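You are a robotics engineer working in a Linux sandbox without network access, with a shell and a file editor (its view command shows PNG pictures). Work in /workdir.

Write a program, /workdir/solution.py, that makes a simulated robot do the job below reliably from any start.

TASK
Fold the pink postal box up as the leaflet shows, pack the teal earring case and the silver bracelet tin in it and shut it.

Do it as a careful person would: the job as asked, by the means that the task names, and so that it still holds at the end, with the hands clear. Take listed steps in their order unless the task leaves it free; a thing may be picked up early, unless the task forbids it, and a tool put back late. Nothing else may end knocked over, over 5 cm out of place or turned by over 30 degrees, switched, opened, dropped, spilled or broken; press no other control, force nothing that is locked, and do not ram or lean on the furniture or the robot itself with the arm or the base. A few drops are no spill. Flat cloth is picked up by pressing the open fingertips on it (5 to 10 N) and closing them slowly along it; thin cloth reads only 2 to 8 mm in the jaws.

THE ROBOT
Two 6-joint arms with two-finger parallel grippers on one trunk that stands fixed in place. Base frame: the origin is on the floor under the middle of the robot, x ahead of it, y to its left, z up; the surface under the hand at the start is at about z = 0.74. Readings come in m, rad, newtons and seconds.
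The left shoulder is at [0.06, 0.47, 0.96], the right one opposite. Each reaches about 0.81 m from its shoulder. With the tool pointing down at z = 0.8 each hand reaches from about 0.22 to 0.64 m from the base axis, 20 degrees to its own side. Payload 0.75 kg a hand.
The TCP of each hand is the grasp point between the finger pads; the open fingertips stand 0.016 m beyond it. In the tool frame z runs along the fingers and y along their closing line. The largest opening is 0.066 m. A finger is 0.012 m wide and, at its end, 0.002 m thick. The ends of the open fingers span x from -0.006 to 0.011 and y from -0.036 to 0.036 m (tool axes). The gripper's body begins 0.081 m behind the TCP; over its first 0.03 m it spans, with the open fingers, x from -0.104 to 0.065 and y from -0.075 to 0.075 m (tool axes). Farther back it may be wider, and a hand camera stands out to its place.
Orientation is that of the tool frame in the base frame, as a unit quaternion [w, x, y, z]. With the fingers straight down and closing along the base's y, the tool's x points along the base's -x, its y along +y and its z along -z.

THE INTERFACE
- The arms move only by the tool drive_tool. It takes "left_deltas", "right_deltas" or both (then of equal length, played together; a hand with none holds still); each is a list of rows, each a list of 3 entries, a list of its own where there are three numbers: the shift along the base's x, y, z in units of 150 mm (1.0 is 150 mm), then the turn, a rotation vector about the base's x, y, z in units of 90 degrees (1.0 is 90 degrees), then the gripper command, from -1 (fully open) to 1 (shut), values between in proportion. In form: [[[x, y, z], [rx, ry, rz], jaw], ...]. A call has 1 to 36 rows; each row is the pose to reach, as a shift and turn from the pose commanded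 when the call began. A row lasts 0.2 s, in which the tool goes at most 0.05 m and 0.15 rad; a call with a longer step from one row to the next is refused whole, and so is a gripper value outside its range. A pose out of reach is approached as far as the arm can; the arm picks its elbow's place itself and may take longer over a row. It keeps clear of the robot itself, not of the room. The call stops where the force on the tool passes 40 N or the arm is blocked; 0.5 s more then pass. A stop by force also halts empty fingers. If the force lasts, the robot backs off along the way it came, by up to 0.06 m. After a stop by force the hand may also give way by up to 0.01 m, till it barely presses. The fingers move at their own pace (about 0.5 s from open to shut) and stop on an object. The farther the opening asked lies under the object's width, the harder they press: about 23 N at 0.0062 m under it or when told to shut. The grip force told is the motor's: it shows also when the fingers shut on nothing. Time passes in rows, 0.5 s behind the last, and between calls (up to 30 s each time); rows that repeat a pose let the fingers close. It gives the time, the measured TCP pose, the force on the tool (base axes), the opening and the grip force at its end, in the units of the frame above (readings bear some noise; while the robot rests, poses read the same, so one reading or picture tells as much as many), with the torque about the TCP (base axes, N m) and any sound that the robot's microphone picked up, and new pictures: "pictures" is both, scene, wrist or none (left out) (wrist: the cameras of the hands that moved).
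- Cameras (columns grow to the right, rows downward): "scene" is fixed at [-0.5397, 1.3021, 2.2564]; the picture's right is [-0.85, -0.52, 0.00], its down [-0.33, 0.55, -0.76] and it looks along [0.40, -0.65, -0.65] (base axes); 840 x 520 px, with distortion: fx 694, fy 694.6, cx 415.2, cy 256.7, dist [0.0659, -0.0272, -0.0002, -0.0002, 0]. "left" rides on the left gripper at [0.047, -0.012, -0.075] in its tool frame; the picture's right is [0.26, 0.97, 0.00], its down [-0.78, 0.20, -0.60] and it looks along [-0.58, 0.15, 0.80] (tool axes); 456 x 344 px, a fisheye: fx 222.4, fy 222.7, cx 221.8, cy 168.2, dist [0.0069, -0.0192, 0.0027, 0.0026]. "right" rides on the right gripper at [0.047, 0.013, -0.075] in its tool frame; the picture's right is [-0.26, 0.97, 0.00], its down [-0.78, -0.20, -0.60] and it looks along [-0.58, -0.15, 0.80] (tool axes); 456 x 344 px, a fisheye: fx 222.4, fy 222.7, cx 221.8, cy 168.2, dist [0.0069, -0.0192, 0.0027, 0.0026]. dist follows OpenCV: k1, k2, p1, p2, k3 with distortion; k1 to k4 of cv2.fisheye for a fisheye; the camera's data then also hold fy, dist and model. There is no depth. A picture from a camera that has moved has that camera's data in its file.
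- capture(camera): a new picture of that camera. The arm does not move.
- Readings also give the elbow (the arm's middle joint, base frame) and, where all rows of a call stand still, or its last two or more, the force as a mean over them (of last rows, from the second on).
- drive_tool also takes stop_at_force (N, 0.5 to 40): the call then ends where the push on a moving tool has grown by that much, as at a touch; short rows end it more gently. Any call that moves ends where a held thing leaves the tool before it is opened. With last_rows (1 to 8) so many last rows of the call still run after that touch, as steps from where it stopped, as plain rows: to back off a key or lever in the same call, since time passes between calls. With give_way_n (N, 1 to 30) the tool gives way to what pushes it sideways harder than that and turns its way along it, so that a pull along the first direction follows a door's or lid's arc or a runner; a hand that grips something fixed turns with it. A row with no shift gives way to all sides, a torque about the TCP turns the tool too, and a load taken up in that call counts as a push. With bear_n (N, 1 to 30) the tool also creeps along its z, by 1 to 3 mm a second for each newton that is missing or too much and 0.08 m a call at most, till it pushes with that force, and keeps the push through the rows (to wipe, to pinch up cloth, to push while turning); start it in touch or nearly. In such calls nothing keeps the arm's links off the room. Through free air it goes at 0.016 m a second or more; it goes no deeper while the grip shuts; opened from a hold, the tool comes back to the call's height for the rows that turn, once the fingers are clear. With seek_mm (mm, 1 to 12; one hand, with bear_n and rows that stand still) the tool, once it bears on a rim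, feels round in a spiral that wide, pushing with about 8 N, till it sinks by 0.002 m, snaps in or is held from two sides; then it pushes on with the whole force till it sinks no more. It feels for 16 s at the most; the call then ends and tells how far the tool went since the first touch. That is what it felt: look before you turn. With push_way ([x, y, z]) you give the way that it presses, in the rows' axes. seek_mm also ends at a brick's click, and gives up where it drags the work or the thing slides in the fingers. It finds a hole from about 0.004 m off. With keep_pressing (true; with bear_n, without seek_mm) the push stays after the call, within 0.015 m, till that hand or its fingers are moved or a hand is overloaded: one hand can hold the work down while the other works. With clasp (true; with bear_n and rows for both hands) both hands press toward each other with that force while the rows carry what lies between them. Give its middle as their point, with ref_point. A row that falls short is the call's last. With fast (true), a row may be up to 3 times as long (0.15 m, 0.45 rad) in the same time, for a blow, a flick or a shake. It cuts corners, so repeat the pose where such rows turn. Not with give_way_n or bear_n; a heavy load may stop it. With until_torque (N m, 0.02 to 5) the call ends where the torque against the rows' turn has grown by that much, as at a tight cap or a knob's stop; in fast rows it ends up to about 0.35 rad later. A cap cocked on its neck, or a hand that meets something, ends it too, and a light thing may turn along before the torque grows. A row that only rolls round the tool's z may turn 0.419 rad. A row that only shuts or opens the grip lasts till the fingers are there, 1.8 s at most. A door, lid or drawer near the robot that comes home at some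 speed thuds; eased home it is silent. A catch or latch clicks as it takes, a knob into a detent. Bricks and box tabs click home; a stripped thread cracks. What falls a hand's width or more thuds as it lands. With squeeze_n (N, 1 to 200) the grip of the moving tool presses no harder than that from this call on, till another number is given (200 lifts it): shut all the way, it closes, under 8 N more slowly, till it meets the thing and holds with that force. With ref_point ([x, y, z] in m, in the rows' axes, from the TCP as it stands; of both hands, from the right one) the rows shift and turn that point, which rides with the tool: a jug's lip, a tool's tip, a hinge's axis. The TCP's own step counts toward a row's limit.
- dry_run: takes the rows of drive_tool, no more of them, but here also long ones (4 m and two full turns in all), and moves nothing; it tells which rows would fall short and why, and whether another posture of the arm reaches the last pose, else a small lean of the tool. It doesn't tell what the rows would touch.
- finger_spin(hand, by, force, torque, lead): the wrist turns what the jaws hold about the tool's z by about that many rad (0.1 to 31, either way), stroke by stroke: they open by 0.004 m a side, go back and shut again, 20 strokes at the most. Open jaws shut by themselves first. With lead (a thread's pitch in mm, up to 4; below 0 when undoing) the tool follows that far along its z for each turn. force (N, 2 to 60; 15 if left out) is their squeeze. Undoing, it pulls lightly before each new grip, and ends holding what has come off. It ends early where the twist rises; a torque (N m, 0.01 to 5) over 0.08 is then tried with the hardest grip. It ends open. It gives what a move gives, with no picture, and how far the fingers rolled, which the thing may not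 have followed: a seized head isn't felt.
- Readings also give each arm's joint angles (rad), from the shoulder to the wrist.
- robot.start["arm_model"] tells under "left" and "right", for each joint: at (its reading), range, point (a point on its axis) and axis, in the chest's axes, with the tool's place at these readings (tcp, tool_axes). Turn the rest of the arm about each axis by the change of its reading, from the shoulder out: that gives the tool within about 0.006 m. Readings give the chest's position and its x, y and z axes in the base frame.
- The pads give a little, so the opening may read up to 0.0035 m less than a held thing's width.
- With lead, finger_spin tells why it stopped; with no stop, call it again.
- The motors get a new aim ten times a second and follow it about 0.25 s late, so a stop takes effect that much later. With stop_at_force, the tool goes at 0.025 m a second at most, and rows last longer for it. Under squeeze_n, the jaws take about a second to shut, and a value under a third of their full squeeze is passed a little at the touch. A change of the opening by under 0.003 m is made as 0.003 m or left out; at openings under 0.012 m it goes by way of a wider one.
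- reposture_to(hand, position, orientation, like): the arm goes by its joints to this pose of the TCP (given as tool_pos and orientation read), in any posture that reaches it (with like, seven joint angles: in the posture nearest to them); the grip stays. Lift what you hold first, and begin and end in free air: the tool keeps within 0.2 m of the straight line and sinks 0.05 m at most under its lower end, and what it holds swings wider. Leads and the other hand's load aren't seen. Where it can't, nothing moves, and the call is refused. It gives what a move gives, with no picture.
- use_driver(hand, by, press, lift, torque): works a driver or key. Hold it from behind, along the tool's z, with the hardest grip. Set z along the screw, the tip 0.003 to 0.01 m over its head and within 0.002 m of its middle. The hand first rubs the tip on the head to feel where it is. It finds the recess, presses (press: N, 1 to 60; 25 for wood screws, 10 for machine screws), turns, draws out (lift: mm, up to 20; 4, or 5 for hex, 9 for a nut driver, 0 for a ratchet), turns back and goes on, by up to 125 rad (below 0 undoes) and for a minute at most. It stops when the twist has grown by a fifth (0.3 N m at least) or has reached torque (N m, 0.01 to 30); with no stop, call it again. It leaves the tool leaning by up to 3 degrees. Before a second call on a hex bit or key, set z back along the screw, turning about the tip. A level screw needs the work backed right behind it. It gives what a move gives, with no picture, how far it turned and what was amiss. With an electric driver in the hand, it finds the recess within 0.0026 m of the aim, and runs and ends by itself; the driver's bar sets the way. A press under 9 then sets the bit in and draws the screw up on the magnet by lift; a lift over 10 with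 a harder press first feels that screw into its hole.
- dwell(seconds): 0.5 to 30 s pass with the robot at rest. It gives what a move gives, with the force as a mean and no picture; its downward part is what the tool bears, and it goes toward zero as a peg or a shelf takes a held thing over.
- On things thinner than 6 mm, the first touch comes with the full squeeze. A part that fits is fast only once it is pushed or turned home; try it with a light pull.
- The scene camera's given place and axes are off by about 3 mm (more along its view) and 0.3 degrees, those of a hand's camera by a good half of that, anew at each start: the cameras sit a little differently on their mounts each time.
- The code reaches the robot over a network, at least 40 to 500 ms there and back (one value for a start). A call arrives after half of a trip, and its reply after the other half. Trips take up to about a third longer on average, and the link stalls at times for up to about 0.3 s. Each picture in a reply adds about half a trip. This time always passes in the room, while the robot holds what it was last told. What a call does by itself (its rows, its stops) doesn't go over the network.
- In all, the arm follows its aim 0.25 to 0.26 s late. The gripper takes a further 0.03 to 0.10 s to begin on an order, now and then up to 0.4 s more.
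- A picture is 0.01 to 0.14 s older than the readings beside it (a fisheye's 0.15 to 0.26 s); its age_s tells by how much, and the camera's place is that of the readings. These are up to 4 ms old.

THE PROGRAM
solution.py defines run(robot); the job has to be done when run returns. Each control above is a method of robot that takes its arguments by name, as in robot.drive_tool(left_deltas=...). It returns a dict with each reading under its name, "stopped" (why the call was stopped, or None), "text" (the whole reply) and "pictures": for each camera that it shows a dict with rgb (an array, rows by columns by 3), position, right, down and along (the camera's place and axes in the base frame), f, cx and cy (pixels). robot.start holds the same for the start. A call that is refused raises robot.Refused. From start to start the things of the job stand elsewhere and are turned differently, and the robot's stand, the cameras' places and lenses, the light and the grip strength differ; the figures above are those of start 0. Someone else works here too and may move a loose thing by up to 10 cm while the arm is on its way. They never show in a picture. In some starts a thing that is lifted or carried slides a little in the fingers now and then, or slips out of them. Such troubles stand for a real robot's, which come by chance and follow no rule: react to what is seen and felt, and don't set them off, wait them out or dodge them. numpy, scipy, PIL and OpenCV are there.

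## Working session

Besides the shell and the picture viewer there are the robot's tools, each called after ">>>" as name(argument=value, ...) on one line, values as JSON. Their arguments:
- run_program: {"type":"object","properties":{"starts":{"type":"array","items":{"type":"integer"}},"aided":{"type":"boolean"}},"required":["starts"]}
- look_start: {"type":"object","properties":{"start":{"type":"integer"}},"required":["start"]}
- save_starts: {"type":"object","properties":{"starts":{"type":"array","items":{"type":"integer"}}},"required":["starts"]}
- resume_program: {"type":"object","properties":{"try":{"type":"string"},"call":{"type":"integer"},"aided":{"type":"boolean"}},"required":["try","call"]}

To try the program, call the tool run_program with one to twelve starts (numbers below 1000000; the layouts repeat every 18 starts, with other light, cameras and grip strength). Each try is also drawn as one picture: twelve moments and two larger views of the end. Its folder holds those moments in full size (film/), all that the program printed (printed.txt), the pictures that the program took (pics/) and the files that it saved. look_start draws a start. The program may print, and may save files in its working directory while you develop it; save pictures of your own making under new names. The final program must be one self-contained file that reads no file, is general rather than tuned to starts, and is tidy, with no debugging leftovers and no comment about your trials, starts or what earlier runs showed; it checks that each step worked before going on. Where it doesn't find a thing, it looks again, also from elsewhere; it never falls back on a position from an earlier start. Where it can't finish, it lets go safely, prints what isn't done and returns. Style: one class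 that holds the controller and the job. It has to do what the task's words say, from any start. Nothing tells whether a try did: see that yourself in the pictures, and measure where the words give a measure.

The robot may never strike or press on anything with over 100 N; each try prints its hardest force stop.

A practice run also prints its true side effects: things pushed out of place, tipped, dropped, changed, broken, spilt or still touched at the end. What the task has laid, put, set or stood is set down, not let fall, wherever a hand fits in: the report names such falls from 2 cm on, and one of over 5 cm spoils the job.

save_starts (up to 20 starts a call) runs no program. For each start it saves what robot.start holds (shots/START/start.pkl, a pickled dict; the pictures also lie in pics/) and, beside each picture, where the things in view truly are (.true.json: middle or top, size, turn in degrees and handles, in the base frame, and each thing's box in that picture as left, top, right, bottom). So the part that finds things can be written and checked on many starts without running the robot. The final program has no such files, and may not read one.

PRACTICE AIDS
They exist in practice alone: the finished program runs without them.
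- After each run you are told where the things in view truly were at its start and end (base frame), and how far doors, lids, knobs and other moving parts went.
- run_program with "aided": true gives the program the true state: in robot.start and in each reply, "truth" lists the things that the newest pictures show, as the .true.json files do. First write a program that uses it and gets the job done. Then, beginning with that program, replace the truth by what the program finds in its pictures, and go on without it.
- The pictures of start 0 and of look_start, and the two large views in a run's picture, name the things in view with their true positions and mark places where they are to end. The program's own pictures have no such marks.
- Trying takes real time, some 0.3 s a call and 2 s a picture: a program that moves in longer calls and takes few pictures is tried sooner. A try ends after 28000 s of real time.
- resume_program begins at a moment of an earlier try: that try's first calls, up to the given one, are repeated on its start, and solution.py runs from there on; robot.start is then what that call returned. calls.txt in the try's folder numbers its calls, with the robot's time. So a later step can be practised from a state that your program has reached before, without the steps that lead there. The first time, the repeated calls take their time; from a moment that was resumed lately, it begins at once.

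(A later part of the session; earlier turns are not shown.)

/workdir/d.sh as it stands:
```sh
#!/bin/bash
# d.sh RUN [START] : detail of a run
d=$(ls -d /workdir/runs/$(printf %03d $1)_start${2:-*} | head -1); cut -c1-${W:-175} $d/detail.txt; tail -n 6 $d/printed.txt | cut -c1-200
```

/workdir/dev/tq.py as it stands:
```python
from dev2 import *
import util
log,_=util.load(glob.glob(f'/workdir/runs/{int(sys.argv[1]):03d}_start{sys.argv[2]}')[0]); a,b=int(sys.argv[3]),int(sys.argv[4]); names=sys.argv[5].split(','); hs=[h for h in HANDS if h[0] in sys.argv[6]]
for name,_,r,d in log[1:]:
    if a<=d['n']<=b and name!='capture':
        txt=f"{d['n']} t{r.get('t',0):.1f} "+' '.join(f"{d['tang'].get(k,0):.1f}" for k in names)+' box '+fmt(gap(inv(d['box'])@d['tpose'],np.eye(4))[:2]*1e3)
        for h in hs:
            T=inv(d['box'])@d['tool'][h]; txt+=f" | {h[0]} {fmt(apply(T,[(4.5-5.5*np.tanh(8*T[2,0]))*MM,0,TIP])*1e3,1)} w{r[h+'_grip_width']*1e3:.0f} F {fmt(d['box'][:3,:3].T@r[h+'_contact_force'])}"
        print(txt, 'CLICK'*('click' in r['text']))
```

```bash
cd /workdir; cat > e.sh <<'E'
#!/bin/bash
# e.sh RUN START FROMPATTERN [N lines]
./d.sh $1 $2 | grep -v "sight\|^wary\|^edge" | sed 's/top=90(8.)! inner=\(89\|90\)(9.)!//' | sed -n "/$3/,\$p" | head -${4:-60} | cut -c1-${W:-150}
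E
chmod +x e.sh; ./e.sh 71 10 "creasing" 70; echo; ./e.sh 71 2 creasing 70
```

```text
== creasing the inner wall #217 t=669 real=344
slide #217 left 0.1 by -0.04,0.03,24
  look #219 l sh 0.86 n 170 err 7,-4,-1,-0.0 
  inspect #228  sh 0.85 n 475 err 3,-4,0,0.1 
plan left 1.4 at 0.35,0.12,182
  stroke 0,10,-30,1 hold 1,28 z 0.1,-0.7,-0.7
  look #230 r sh 0.86 n 154 err 5,-4,1,0.1 
  look #235 l sh 0.69 n 100 err 2,-4,0,0.5 
    lift  #242 box 3,-6,0,0.9 eF-=89 top=31 front=22 inner=20 s-=87 | l 3.0,-133.6,47.7 F 6,-8,2 w66
  look #244 l sh 0.28 n 43 err -0,-6,-0,0.1 top=41(13)!
RECOVER 244 None []
  inspect #252  sh 0.82 n 425 err 2,-4,0,0.2 top=19(13)! inner=0(8)!
== creasing the inner wall #252 t=754 real=387
plan left 1.1 at 0.35,0.11,182
  stroke 0,17,-15,1 hold 0,34 z 0.1,-0.6,-0.8
  look #254 r sh 0.83 n 168 err 4,-3,-0,0.5 
  look #257 l sh 0.68 n 104 err 1,-4,1,0.6 
   >> 260 stopped in row 11 (left hand): the force on the tool passed its limit at 40 N (the readings are from after the stop); the commanded pose is 
RECOVER 260 None []
  inspect #269  sh 0.85 n 400 err 3,-5,0,0.3 front=14(18)! top=31(12)! inner=0(8)!
== creasing the inner wall #269 t=801 real=411
plan left 1.0 at 0.35,0.11,181
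  stroke 0,10,-15,1 hold 0,34 z 0.1,-0.7,-0.7
  look #270 r sh 0.80 n 151 err 4,-3,0,0.1 
  look #274 l sh 0.47 n 108 err 3,-7,0,0.1 
reached #277 148 0
    over  #278 box 5,-10,0,1.4 top=32 front=34 inner=11 s-=82 | l -0.7,-112.4,16.1 F 12,-23,14 w66
reached #279 188 14
    over  #280 box 8,-13,0,1.7 top=50 front=17 | l -0.5,-120.2,0.5 F 7,-21,11 w66
  inspect #286  sh 0.87 n 515 err 3,-4,0,0.1 top=33(26)! inner=0(8)!
== creasing the inner wall #286 t=848 real=436
plan left 1.4 at 0.36,0.10,179
  stroke 0,17,-15,1 hold 1,28 z 0.1,-0.7,-0.7
  look #287 r sh 0.87 n 180 err 6,-4,1,-0.1 
  look #292 l sh 0.69 n 151 err 2,-3,0,0.2 
   >> 295 stopped in row 16 (left hand): the force on the tool passed its limit at 52 N (the readings are from after the stop); the commanded pose is 
RECOVER 295 None []
  inspect #303  sh 0.82 n 488 err 4,-5,0,0.4 top=32(26)! inner=0(8)! eF-=89(80)!
== creasing the inner wall #303 t=889 real=458
plan left 1.1 at 0.36,0.09,177
  stroke 8,10,0,1 hold 8,31 z 0.1,-0.7,-0.7
  look #304 r sh 0.83 n 182 err 5,-3,0,0.2 
  look #308 l sh 0.62 n 113 err 1,-4,0,0.4 
   >> 311 stopped in row 16 (left hand): the force on the tool passed its limit at 56 N (the readings are from after the stop); the commanded pose is 
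RECOVER 311 None []
  inspect #319  sh 0.82 n 413 err 4,-4,0,0.3 top=32(26)! inner=0(8)! eF-=86(80)!
RECOVER 319 None []
END 325 t 946.4 real 485
creasing the inner wall: the box is not where it was
creasing the inner wall: stopped in row 11 (left hand): the force on the tool passed its limit at 40 N (the readings are from after the stop); the com
creasing the inner wall: stopped in row 16 (left hand): the force on the tool passed its limit at 52 N (the readings are from after the stop); the com
creasing the inner wall: stopped in row 16 (left hand): the force on the tool passed its limit at 56 N (the readings are from after the stop); the com
Given up: creasing the inner wall did not work. Not done: creasing the inner wall, raising the front wall, locking the inner wall, raising a wing, rai

== creasing the inner wall #235 t=688 real=402
plan left 1.2 at 0.39,0.06,184
  stroke 8,10,0,1 hold 8,31 z 0.1,-0.7,-0.7
  look #236 r sh 0.78 n 131 err -3,2,1,-0.8 
  look #239 l sh 0.65 n 54 err -4,1,-0,-0.7 
    lift  #246 box -4,0,-0,-0.6 top=11 inner=84 eF-=90 | l 1.8,-120.6,57.9 F 3,-6,14 w66
  look #248 l sh 0.57 n 39 err -4,-1,-1,0.8 top=47(7)!
reached #251 170 0
    over  #252 box -5,-1,-1,0.9 top=19 inner=154 | l 3.0,-78.6,10.2 F -2,1,2 w66
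  inspect #259  sh 0.84 n 568 err -3,2,0,-0.5 top=90(8)! inner=6(87)!
== raising the front wall #259 t=743 real=434
plan left 0.3 at 0.39,0.06,184
  stroke -15,0,-15,1 hold 20,30 z -0.2,0.0,-1.0
  look #260 r sh 0.72 n 123 err -2,4,1,-0.6 
  look #265 l sh 0.83 n 66 err -2,-2,1,-0.7 
  inspect #275  sh 0.83 n 568 err -4,2,0,-0.5 front=42(43) top=47(7)! inner=0(41)!
== locking the inner wall #275 t=780 real=453
plan left 1.9 at 0.39,0.06,184
  stroke -15,0,-30,1 hold 1,28 z 0.1,-0.7,-0.7
  look #277 r sh 0.82 n 182 err -3,1,2,-0.6 
  look #281 l sh 0.66 n 139 err -2,2,-0,-1.2 
   >> 294 stopped in row 3 (left hand): the held thing left the tool; the commanded pose is now the measured one
  inspect #320  sh 0.75 n 325 err -1,2,0,-0.1 front=80(52)! top=90(33)! inner=9(67)!
== locking the inner wall #320 t=865 real=503
plan left 1.7 at 0.38,0.06,185
  stroke -15,0,-15,1 hold 1,29 z 0.1,-0.8,-0.6
  look #321 r sh 0.49 n 135 err -3,2,3,-0.7 
  look #325 l sh 0.58 n 76 err -2,-1,-0,-0.9 
   >> 334 stopped in row 3 (left hand): the held thing left the tool; the commanded pose is now the measured one
   >> 363 heard: thud
  inspect #365  sh 0.13 n 13 err -43,563,0,13.8 front=89(27)! top=68(3)! inner=0(66)! back=0(15)! eF+=90(86) eF-=90(87)
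  inspect #369  sh 0.00 n 0 err 25,541,0,12.3 front=90(27)! top=90(3)! inner=10(66)! back=0(15)! eF+=90(86) eF-=90(87)
  inspect #374  sh 0.00 n 0 err -57,532,0,27.4 front=90(27)! top=90(13)! inner=90(66)! back=0(15)! eF+=90(86) eF-=90(87)
RECOVER 374 None []
  inspect #381  sh 0.00 n 0 err 132,509,0,27.4 front=90(27)! top=90(13)! inner=10(66)! back=0(15)! eF+=90(86) eF-=90(87)
  inspect #385  sh 0.00 n 0 err 25,541,0,12.4 front=90(27)! top=90(13)! inner=10(66)! back=0(15)! eF+=90(86) eF-=90(87)
  inspect #389  sh 0.00 n 0 err -57,532,0,27.4 front=90(27)! top=90(13)! inner=90(66)! back=0(15)! eF+=90(86) eF-=90(87)
RECOVER 389 None []
  inspect #396  sh 0.00 n 0 err 124,512,0,27.4 front=90(27)! top=90(13)! inner=10(66)! back=0(15)! eF+=90(86) eF-=90(87)
  inspect #400  sh 0.01 n 4 err -48,575,0,-54.9 front=94(27)! top=90(13)! inner=9(66)! back=0(15)! eF+=90(86) eF-=90(87)
  inspect #404  sh 0.02 n 4 err -77,493,0,20.3 front=89(27)! top=83(13)! inner=0(66)! back=0(15)! eF+=90(86) eF-=90(87)
RECOVER 404 None []
RECOVER 407 None []
END 411 t 1083.8 real 660
looking at the box: the box cannot be made out
looking at the box: the box cannot be made out
looking at the box: the box cannot be made out
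Given up: the box cannot be made out. Not done: locking the inner wall, raising a wing, raising a wing, raising the flap, raising the back wall, packi
```

```bash
cd /workdir; ./e.sh 71 4 creasing 130
```

```text
== creasing the inner wall #196 t=582 real=308
slide #196 left 0.0 by 0.02,0.06,12
  look #198 l sh 0.86 n 162 err 0,1,-1,-0.6 
  inspect #207  sh 0.85 n 535 err 3,0,0,0.0 
plan left 1.1 at 0.39,0.11,174
  stroke 0,17,0,1 hold 0,34 z 0.1,-0.6,-0.8
  look #210 r sh 0.85 n 134 err 1,1,0,0.1 
  look #214 l sh 0.68 n 62 err 3,1,0,0.0 
    lift  #221 box 3,-1,0,0.2 s-=88 top=43 eF-=88 inner=38 | l 1.4,-134.2,60.2 F 10,-11,20 w66
  look #223 l sh 0.54 n 48 err 3,2,1,-1.1 top=42(21)!
reached #226 167 0
    over  #227 box 3,1,1,-1.1 front=1 top=139 eF-=99 eF+=99 inner=30 | l -3.4,-78.8,13.7 F -0,-2,2 w66
  inspect #233  sh 0.84 n 577 err 3,1,0,-0.2 front=0(4) top=90(79)! inner=8(16)!
== raising the front wall #233 t=685 real=360
plan left 0.2 at 0.39,0.11,173
  stroke -15,0,0,1 hold 6,17 z -0.1,-0.4,-0.9
  look #234 r sh 0.87 n 143 err 3,1,-0,-0.0 
  look #237 l sh 0.97 n 72 err 1,0,0,-0.3 
  inspect #247  sh 0.86 n 561 err 3,1,0,-0.3 front=40(40) top=45(39)! inner=0(5)!
== locking the inner wall #247 t=724 real=381
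plan left 3.3 at 0.39,0.10,173
  stroke 15,0,0,1 hold 1,35 z 0.1,-0.8,-0.6
  look #248 r sh 0.79 n 214 err 2,2,-1,-0.1 
  look #252 l sh 0.59 n 99 err 2,0,-2,-0.4 
  inspect #288  sh 0.90 n 564 err 3,0,0,0.0 front=50(52) top=90(54)! inner=25(59)!
== locking the inner wall #288 t=804 real=429
plan left 3.6 at 0.39,0.11,174
  stroke 15,0,0,1 hold 21,35 z 0.4,-0.7,-0.6
  look #289 r sh 0.84 n 152 err 1,0,3,-0.1 
  look #292 l sh 0.83 n 66 err 1,1,-0,-0.5 
  inspect #326  sh 0.84 n 526 err 3,1,0,-0.1 front=90(90) top=90(80)! inner=89(100)!
== locking the inner wall #326 t=873 real=471
plan left 1.6 at 0.39,0.10,175
  stroke -15,0,-30,1 hold 4,36 z 0.1,-0.6,-0.8
  look #328 r sh 0.65 n 95 err 3,1,0,0.1 
   >> 331 heard: click, click
  look #331 l sh 0.91 n 98 err 2,0,-0,0.1 
  inspect #337  sh 0.83 n 438 err 4,1,0,0.6 
== raising a wing #337 t=906 real=486
slide #337 left 0.0 by -0.08,-0.00,24
  look #339 l sh 0.68 n 47 err 3,-0,-0,-0.0 
  inspect #347  sh 0.82 n 461 err 2,-1,0,-0.1 
plan right 1.4 at 0.31,0.10,198
  stroke -20,10,-30,-1 hold 20,141 z 0.2,0.3,-0.9
  look #349 l sh 0.87 n 46 err 3,-4,1,-0.5 
  look #353 r sh 0.71 n 62 err 1,-3,-1,-0.3 
    lift  #358 box 4,-3,-1,4.1 front=90 s-=91 s+=89 top=81 eF-=90 eF+=90 inner=98 w-=70 | r -93.7,194.4,25.4 F -16,-4,-3 w66
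  look #360 r sh 0.81 n 80 err 3,-2,1,0.7 w-=35(34)
reached #363 164 0
    over  #364 box 3,-2,1,0.8 w-=164 | r -47.8,196.1,10.5 F 2,2,2 w66
reached #365 168 2
    over  #366 box 3,-2,1,0.8 w-=168 | r -46.5,195.8,8.4 F 3,2,1 w66
  inspect #373  sh 0.82 n 508 err 4,0,0,0.2  w-=98(98)
== raising a wing #373 t=996 real=539
plan right 2.3 at 0.31,0.10,194
  stroke 20,3,45,-1 hold -11,142 z 0.2,0.3,-0.9
  look #375 l sh 0.87 n 80 err 2,-1,-1,0.1 
  look #380 r sh 0.71 n 70 err 4,1,-0,0.4 
    lift  #387 box 3,3,-0,-0.9 eB+=89 w-=98 w+=71 | r 99.9,204.7,35.2 F 8,2,4 w66
  look #389 r sh 0.70 n 16 err 3,-3,-1,0.6 w+=19(34)!
reached #392 165 0
    over  #393 box 3,-2,-1,0.6 w+=168 | r 45.6,193.0,11.4 F -3,-1,-1 w66
reached #394 166 2
    over  #395 box 3,-2,-1,0.6 w+=168 | r 45.4,193.1,10.8 F -1,-0,-0 w66
  inspect #401  sh 0.85 n 515 err 3,0,0,0.2  w+=101(99)
== raising the flap #401 t=1059 real=576
slide #401 left 0.0 by 0.18,-0.00,-36
  look #403 l sh 0.87 n 40 err 4,-1,0,0.1 
  inspect #411  sh 0.79 n 523 err 4,2,0,-0.3 
plan right 2.8 at 0.49,0.11,159
  stroke 0,10,30,-1 hold 29,142 z -0.1,0.7,-0.7
  look #412 l sh 0.96 n 101 err 1,2,-1,-0.0 
  look #415 r sh 0.73 n 82 err 1,-0,0,-0.1 
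    lift  #421 box -2,3,0,-1.9 top=82 inner=97 w+=98 flap=67 | r 2.7,251.9,33.9 F 7,15,3 w66
  look #423 r sh 0.89 n 71 err -3,-0,-1,-1.0 flap=32(31)
reached #426 100 0
    over  #427 box -3,-0,-1,-1.0 flap=104 | r -0.8,226.2,35.0 F 1,2,-0 w66
reached #428 102 3
    over  #429 box -3,-0,-1,-1.0  | r -0.7,224.8,35.3 F 4,7,0 w66
reached #430 105 4
    over  #431 box -3,-0,-1,-1.1 flap=108 | r -1.0,223.2,34.7 F 6,9,0 w66
  inspect #437  sh 0.88 n 526 err 4,-2,0,0.2  flap=60(62) eB-=86(90)
== raising the back wall #437 t=1148 real=630
slide #437 left 0.0 by -0.10,-0.12,24
  look #439 l sh 0.55 n 47 err 6,1,-0,-0.3 
  inspect #447  sh 0.82 n 566 err 3,-0,0,-0.0  eB-=87(90)
plan right 0.5 at 0.39,-0.00,184
  stroke -20,0,0,-1 hold -34,12 z 0.2,0.3,-0.9
  look #448 l sh 0.74 n 185 err 4,-1,-2,-0.0 
  look #453 r sh 0.74 n 126 err 1,-2,-1,-0.1 
  inspect #464  sh 0.81 n 631 err 3,-0,0,0.2  back=31(32) lid=2(0) flap=54(55) eB+=86(89) eB-=87(89)
== packing the earring case #464 t=1221 real=669
  locate #466 case 0.69 at 0.655,-0.178 err -4,1,-1
  locate #466  tin 0.57 at 0.579,-0.132 err -4,0,31
pack #466 right False -40 0 0.9491663043952986 8.074386659604716
  locate #469 case 0.63 at 0.654,-0.181 err -5,-2,-1
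  locate #481 case 0.41 at 0.656,-0.178 err -6,-0,2
  inspect #485  sh 0.83 n 565 err 3,-3,0,-0.4  eB+=86(89)
== packing the earring case #485 t=1279 real=693
  locate #486 case 0.72 at 0.659,-0.178 err -3,-0,0
  locate #486  tin 0.54 at 0.580,-0.132 err -3,0,31
pack #486 right False 30 0 0.11077480741462958 6.457927803869233
  locate #488 case 0.76 at 0.660,-0.178 err -2,-0,0
  locate #501 case 0.76 at 0.656,-0.179 err -3,1,0
  inspect #505  sh 0.81 n 562 err 3,-1,0,-0.2 
== packing the earring case #505 t=1325 real=712
  locate #506 case 0.73 at 0.656,-0.179 err -3,1,0
  locate #506  tin 0.54 at 0.580,-0.133 err -3,-1,31
pack #506 right False -30 0 0.06334527461847514 6.1578833845768814
  locate #508 case 0.69 at 0.655,-0.178 err -4,2,0
  locate #522 case 0.59 at 0.654,-0.180 err -5,1,0
  inspect #526  sh 0.83 n 471 err 3,-2,0,-0.2 
== packing the earring case #526 t=1373 real=731
  locate #527 case 0.73 at 0.657,-0.180 err -2,1,0
  locate #527  tin 0.53 at 0.581,-0.132 err -2,0,31
pack #527 right False -30 0 0.05866149745528644 6.137466370836188
  locate #529 case 0.70 at 0.655,-0.179 err -4,2,0
  locate #540 case 0.61 at 0.658,-0.178 err -4,2,0
  inspect #544  sh 0.86 n 711 err 4,-2,0,0.3 
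== packing the earring case #544 t=1417 real=750
  locate #546 case 0.73 at 0.659,-0.179 err -3,1,0
  locate #546  tin 0.52 at 0.580,-0.132 err -3,0,31
pack #546 right False -30 0 0.12351466249164413 6.447731905628615
  locate #548 case 0.70 at 0.657,-0.178 err -5,2,0
  locate #559 case 0.51 at 0.656,-0.180 err -4,2,0
  inspect #563  sh 0.76 n 552 err 3,-1,0,-0.3 
RECOVER 563 None []
END 569 t 1488.9 real 776
Given up: packing the earring case did not work. Not done: packing the earring case, packing the bracelet tin, shutting the lid
```

```bash
cd /workdir/dev; python3 tq.py 71 4 252 283 front,top,inner,side+,side-,"front ear+","front ear-" l; echo; python3 tq.py 71 4 300 321 front,top,inner l
```

```text
252 t746.0 40.2 38.7 5.1 84.9 87.3 90.1 89.2 box -2,-2 | l 14.2,-158.0,119.5 w56 F -0,-1,-1 
253 t748.4 40.2 38.7 5.1 84.9 87.3 90.1 89.2 box -2,-0 | l 14.4,-158.7,48.5 w56 F 5,-0,3 
254 t750.5 59.5 69.5 8.1 84.9 87.3 90.1 89.2 box -2,-0 | l 13.3,-95.4,49.3 w58 F 8,-3,4 
255 t751.5 61.3 79.4 10.2 84.9 87.3 90.1 89.2 box -2,-0 | l 13.3,-87.6,48.5 w52 F 7,-3,4 
256 t752.5 61.3 78.9 11.1 84.9 87.3 90.1 89.2 box -2,-0 | l 11.7,-80.4,53.3 w45 F 1,-1,-4 
257 t753.7 65.6 75.3 10.3 84.9 87.3 90.1 89.2 box -2,-0 | l 11.9,-64.2,62.7 w49 F 2,-2,-5 
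258 t755.6 82.8 66.6 10.0 84.9 87.3 90.1 89.2 box -2,-0 | l 11.0,-44.9,63.8 w55 F 1,-2,-6 
259 t757.0 86.8 72.7 16.2 85.5 87.3 94.4 89.3 box -2,-0 | l 10.7,-38.9,57.8 w55 F 6,-6,2 
260 t758.2 87.0 90.4 17.7 90.0 89.0 92.0 89.4 box -2,-0 | l 12.2,-37.5,45.0 w55 F 6,-6,2 
261 t759.4 88.1 96.9 26.2 90.0 90.0 90.0 90.0 box -2,-0 | l 12.2,-38.1,33.3 w52 F 6,-6,5 
262 t760.5 88.7 97.5 43.5 90.2 90.2 90.1 90.1 box -2,-0 | l 11.5,-42.6,22.5 w40 F 5,-5,6 
263 t762.0 88.9 97.5 57.6 90.2 90.2 89.7 89.7 box -2,-0 | l 10.6,-47.1,14.4 w31 F -1,2,5 
264 t763.0 89.0 97.0 63.6 90.2 90.2 89.6 89.6 box -2,-0 | l 10.5,-49.5,14.0 w26 F -7,7,-1 
265 t764.2 89.0 96.5 64.3 90.2 90.2 89.6 89.6 box -2,-0 | l 13.1,-50.5,18.2 w24 F -3,4,-3 
266 t765.4 89.0 96.2 64.7 90.2 90.2 89.6 89.6 box -2,-0 | l 16.1,-52.0,20.5 w25 F -1,3,-2 
267 t766.6 89.0 96.2 64.7 90.2 90.2 89.6 89.6 box -2,-0 | l 15.7,-52.1,20.7 w24 F -1,5,4 
268 t768.1 89.0 90.7 72.5 90.1 90.2 89.6 89.6 box -2,-0 | l 15.6,-52.2,21.1 w20 F 2,1,4 
269 t770.1 89.0 89.3 74.4 90.1 90.2 89.6 89.6 box -2,-0 | l 15.2,-52.3,20.9 w20 F 2,2,28 
270 t772.5 89.0 80.3 87.6 90.0 90.1 89.6 89.6 box -2,-0 | l 15.0,-56.1,12.9 w27 F -0,3,4 
271 t773.9 89.0 80.3 87.5 89.9 90.1 89.6 89.6 box -2,-1 | l 14.7,-58.7,24.6 w27 F -2,2,-1 
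272 t775.1 89.0 80.4 87.5 89.9 90.1 89.6 89.6 box -2,-1 | l 15.7,-58.6,25.7 w26 F -2,4,-0 
273 t776.3 88.7 83.4 79.0 89.9 90.1 89.5 89.5 box -2,-0 | l 15.4,-55.7,26.2 w26 F -5,6,-1 
274 t778.1 89.1 77.1 92.6 89.7 90.1 89.6 89.6 box -2,-1 | l 15.4,-55.2,27.1 w15 F -2,4,0 
275 t780.0 89.2 76.5 93.6 88.4 90.1 89.6 89.6 box -2,-1 | l 15.1,-55.3,26.7 w15 F 6,-2,26 
276 t782.4 89.2 74.4 97.0 88.4 90.1 89.5 89.6 box -2,-1 | l 12.5,-59.6,20.3 w26 F -4,2,2 
277 t783.8 89.2 74.4 96.9 88.4 90.1 89.5 89.6 box -2,-1 | l 14.5,-59.9,33.7 w26 F -2,1,-1 
278 t785.0 89.2 74.5 96.8 88.4 90.1 89.5 89.6 box -2,-1 | l 15.4,-59.1,31.6 w26 F 2,-1,-1 
279 t786.2 89.2 74.5 96.8 88.3 90.1 89.5 89.6 box -2,-1 | l 14.5,-56.0,33.9 w26 F -4,4,-1 
280 t788.1 89.7 70.6 103.5 88.3 90.1 89.8 89.6 box -2,-1 | l 14.2,-56.6,34.2 w11 F -1,-1,-1 
281 t790.1 90.3 69.3 105.8 88.2 90.1 90.7 89.9 box -2,-1 | l 13.5,-56.5,33.5 w11 F 5,-5,31 
282 t792.5 88.5 76.0 83.7 88.4 90.1 89.5 89.5 box -2,-1 | l 13.5,-54.1,29.0 w26 F -1,1,1 
283 t794.8 51.7 54.2 59.3 86.0 90.0 87.8 89.3 box -2,-1 | l 14.0,-58.6,114.0 w36 F 0,0,-4 

300 t831.3 82.1 54.1 61.2 box -1,-1 | l 13.9,-40.6,44.3 w55 F 7,-6,2 
301 t832.5 84.0 49.3 79.0 box -1,-1 | l 12.6,-41.1,33.8 w52 F 5,-6,4 
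302 t833.7 86.9 51.5 91.5 box -1,-1 | l 12.9,-43.7,21.2 w42 F 5,-4,3 
303 t834.7 88.7 64.3 92.4 box -1,-0 | l 13.7,-47.7,12.6 w32 F -1,1,3 
304 t835.6 88.7 68.4 93.2 box -1,-0 | l 15.3,-49.5,11.8 w26 F -6,7,-1 
305 t836.8 88.8 69.8 94.3 box -1,-0 | l 17.9,-53.8,17.7 w26 F 3,-1,-1 
306 t838.0 88.8 70.6 94.1 box -1,-0 | l 16.5,-54.5,18.3 w26 F 5,-1,0 
307 t839.2 88.9 71.5 95.0 box -1,-0 | l 14.8,-55.8,17.7 w26 F 4,0,-0 
308 t841.3 90.0 69.5 110.5 box -1,-0 | l 14.0,-57.6,18.1 w9 F -0,2,5 
309 t843.1 89.9 71.0 109.1 box -1,-0 | l 13.0,-57.7,9.3 w9 F -3,3,12 
310 t845.5 89.9 69.5 109.0 box -2,-2 | l 10.6,-60.9,9.6 w26 F -1,1,-0 
311 t846.9 89.8 69.5 109.0 box -2,-2 | l 10.8,-60.1,26.1 w26 F -1,2,-2 
312 t848.0 89.8 69.5 108.9 box -2,-2 | l 13.7,-58.5,25.8 w26 F -3,3,-2 
313 t849.2 89.8 69.6 108.8 box -2,-2 | l 13.7,-56.4,27.9 w26 F -3,2,-1 
314 t851.0 90.0 70.3 109.7 box -2,-1 | l 14.5,-58.0,27.7 w8 F 1,-1,1 
315 t853.0 90.0 71.9 108.3 box -2,-1 | l 13.5,-58.1,25.0 w8 F 1,-2,24 
316 t855.4 89.9 72.7 106.3 box -2,-1 | l 14.8,-56.2,20.5 w26 F 3,-2,1 
317 t856.8 89.8 73.0 106.0 box -2,-1 | l 14.9,-56.6,34.7 w26 F -1,1,-0 
318 t858.5 89.9 73.3 106.8 box -2,0 | l 15.1,-56.9,34.9 w8 F -1,1,0 
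319 t860.5 90.0 77.4 102.9 box -2,0 | l 14.9,-56.9,33.4 w8 F 4,-2,30 
320 t862.9 89.9 77.8 101.3 box -2,0 | l 14.7,-56.0,27.1 w26 F 2,-1,-1 
321 t865.2 89.7 78.1 101.0 box -2,0 | l 14.9,-57.4,113.7 w36 F 1,-0,-4 
```

```bash
cd /workdir/dev; python3 tq.py 71 0 316 342 front,top,inner l; echo; python3 tq.py 71 2 354 364 front,top,inner,back lr
```

```text
316 t865.1 85.5 8.2 70.4 box 1,0 | l -18.9,-43.6,63.3 w54 F 7,-8,2 
317 t866.6 87.1 9.0 83.3 box 0,0 | l -17.7,-37.7,57.7 w57 F 7,-8,4 
318 t868.4 83.3 8.8 95.9 box 1,0 | l -17.5,-38.3,45.5 w57 F 7,-9,3 
319 t870.2 85.7 8.7 108.5 box 0,0 | l -17.7,-38.4,32.8 w53 F 2,-4,3 
320 t871.9 86.5 5.6 120.6 box 0,0 | l -17.9,-39.9,24.9 w47 F -2,2,7 
321 t873.5 90.0 12.3 136.3 box 1,-0 | l -17.0,-46.0,10.7 w33 F 0,2,-0 
322 t875.0 90.4 20.8 134.4 box 1,-0 | l -16.7,-48.3,9.9 w28 F -7,11,-10 
323 t876.3 90.4 21.7 134.2 box 3,-4 | l -12.8,-52.4,10.6 w28 F -5,12,-10 
324 t878.0 90.3 19.1 134.7 box 4,-6 | l -11.4,-55.4,22.6 w26 F 0,0,0 
325 t878.8 90.3 18.8 134.8 box 3,-6 | l -11.8,-55.7,22.6 w26 F -6,9,0 
326 t879.7 90.3 18.7 134.8 box 3,-6 | l -12.4,-56.0,22.5 w26 F -5,9,0 
327 t880.6 90.3 18.6 134.9 box 3,-6 | l -12.4,-56.0,22.5 w26 F -6,8,-1 
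328 t881.8 90.3 18.7 135.1 box 3,-6 | l -13.3,-56.1,21.6 w26 F 1,2,-1 
329 t883.5 90.5 33.3 130.7 box 3,-6 | l -13.8,-59.3,21.4 w18 F 8,-8,3 
330 t886.1 90.5 56.3 121.8 box 2,-6 | l -16.8,-63.3,11.5 w10 F 1,-3,14 
331 t888.6 89.6 42.4 120.3 box 2,-6 | l -19.1,-58.9,13.6 w26 F 2,-2,-1 
332 t890.0 89.3 38.8 119.5 box 2,-6 | l -17.9,-59.9,27.0 w26 F 2,-1,-2 
333 t891.2 88.4 38.3 113.9 box 2,-6 | l -18.3,-56.5,28.6 w26 F 1,0,-1 
334 t892.5 88.8 38.6 116.6 box 2,-6 | l -17.1,-57.2,26.0 w26 F -3,4,-1 
335 t894.8 90.5 51.5 123.5 box 2,-5 | l -17.7,-61.8,25.9 w11 F -3,-0,-0 
336 t896.9 90.5 59.3 120.2 box 2,-5 | l -20.5,-63.3,10.8 w9 F -1,-2,13 
337 t899.3 89.4 44.8 117.1 box 2,-5 | l -17.3,-57.8,16.2 w26 F -5,5,-2 
338 t901.2 88.1 38.6 112.4 box 2,-5 | l -15.7,-57.6,34.1 w26 F 0,-2,1 
339 t903.1 90.5 47.7 125.0 box 2,-4 | l -16.1,-60.9,34.1 w10 F -4,2,1 
340 t905.1 90.4 59.6 119.9 box 1,-4 | l -19.6,-62.1,15.3 w8 F 1,0,16 
341 t907.7 89.1 45.0 114.7 box 2,-4 | l -16.0,-57.5,23.3 w26 F -6,8,-2 
342 t909.5 52.0 32.4 73.4 box 2,-4 | l -13.3,-60.2,109.7 w35 F 2,-0,-4 

354 t926.3 71.8 3.8 113.6 12.2 box 6,-16 | l -13.7,-58.5,32.4 w46 F -1,4,-8 | r -8.3,42.8,4.7 w0 F 1,1,21 
355 t927.4 70.3 3.9 113.6 13.5 box 6,-15 | l -13.9,-57.9,35.4 w46 F -3,4,-6 | r -8.4,42.9,4.7 w0 F -0,1,22 
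356 t929.2 69.9 3.9 113.7 13.9 box 6,-15 | l -13.8,-58.0,35.6 w46 F -1,3,-5 | r -8.4,42.9,4.7 w0 F -1,0,22 
357 t931.0 79.1 4.3 117.0 2.0 box 6,-22 | l -13.7,-65.3,9.8 w46 F 7,-4,-0 | r -8.2,42.9,4.4 w0 F 1,2,22 
358 t933.3 72.7 2.1 115.8 10.7 box 6,-17 | l -13.6,-59.8,28.9 w46 F 1,2,-3 | r -8.3,42.9,4.5 w0 F 0,2,23 
359 t935.6 22.8 8.2 117.7 49.0 box 6,-12 | l -13.0,-54.6,107.6 w45 F -1,8,-17 | r -7.6,41.5,6.4 w0 F 1,2,25 
360 t937.8 38.6 3.4 118.5 29.4 box -5,-21 | l -23.7,-62.7,123.3 w45 F -2,1,-4 | r 0.5,37.3,86.0 w0 F -8,-6,-4 
361 t941.9 27.0 3.3 118.8 18.6 box 61,-331 | l 56.6,-362.3,334.3 w45 F 0,1,1 | r 1.3,37.5,86.4 w0 F -6,-5,-5 
362 t944.4 27.0 3.3 118.8 18.6 box 60,-330 | l 56.2,-361.7,334.1 w45 F -0,1,1 | r -30.2,51.1,140.9 w66 F -5,-4,1 
363 t947.6 27.0 3.3 66.2 15.0 box 51,-402 | l 3.0,-143.2,152.3 w66 F -2,1,-0 | r -30.1,51.1,140.7 w66 F -4,-3,1 
```

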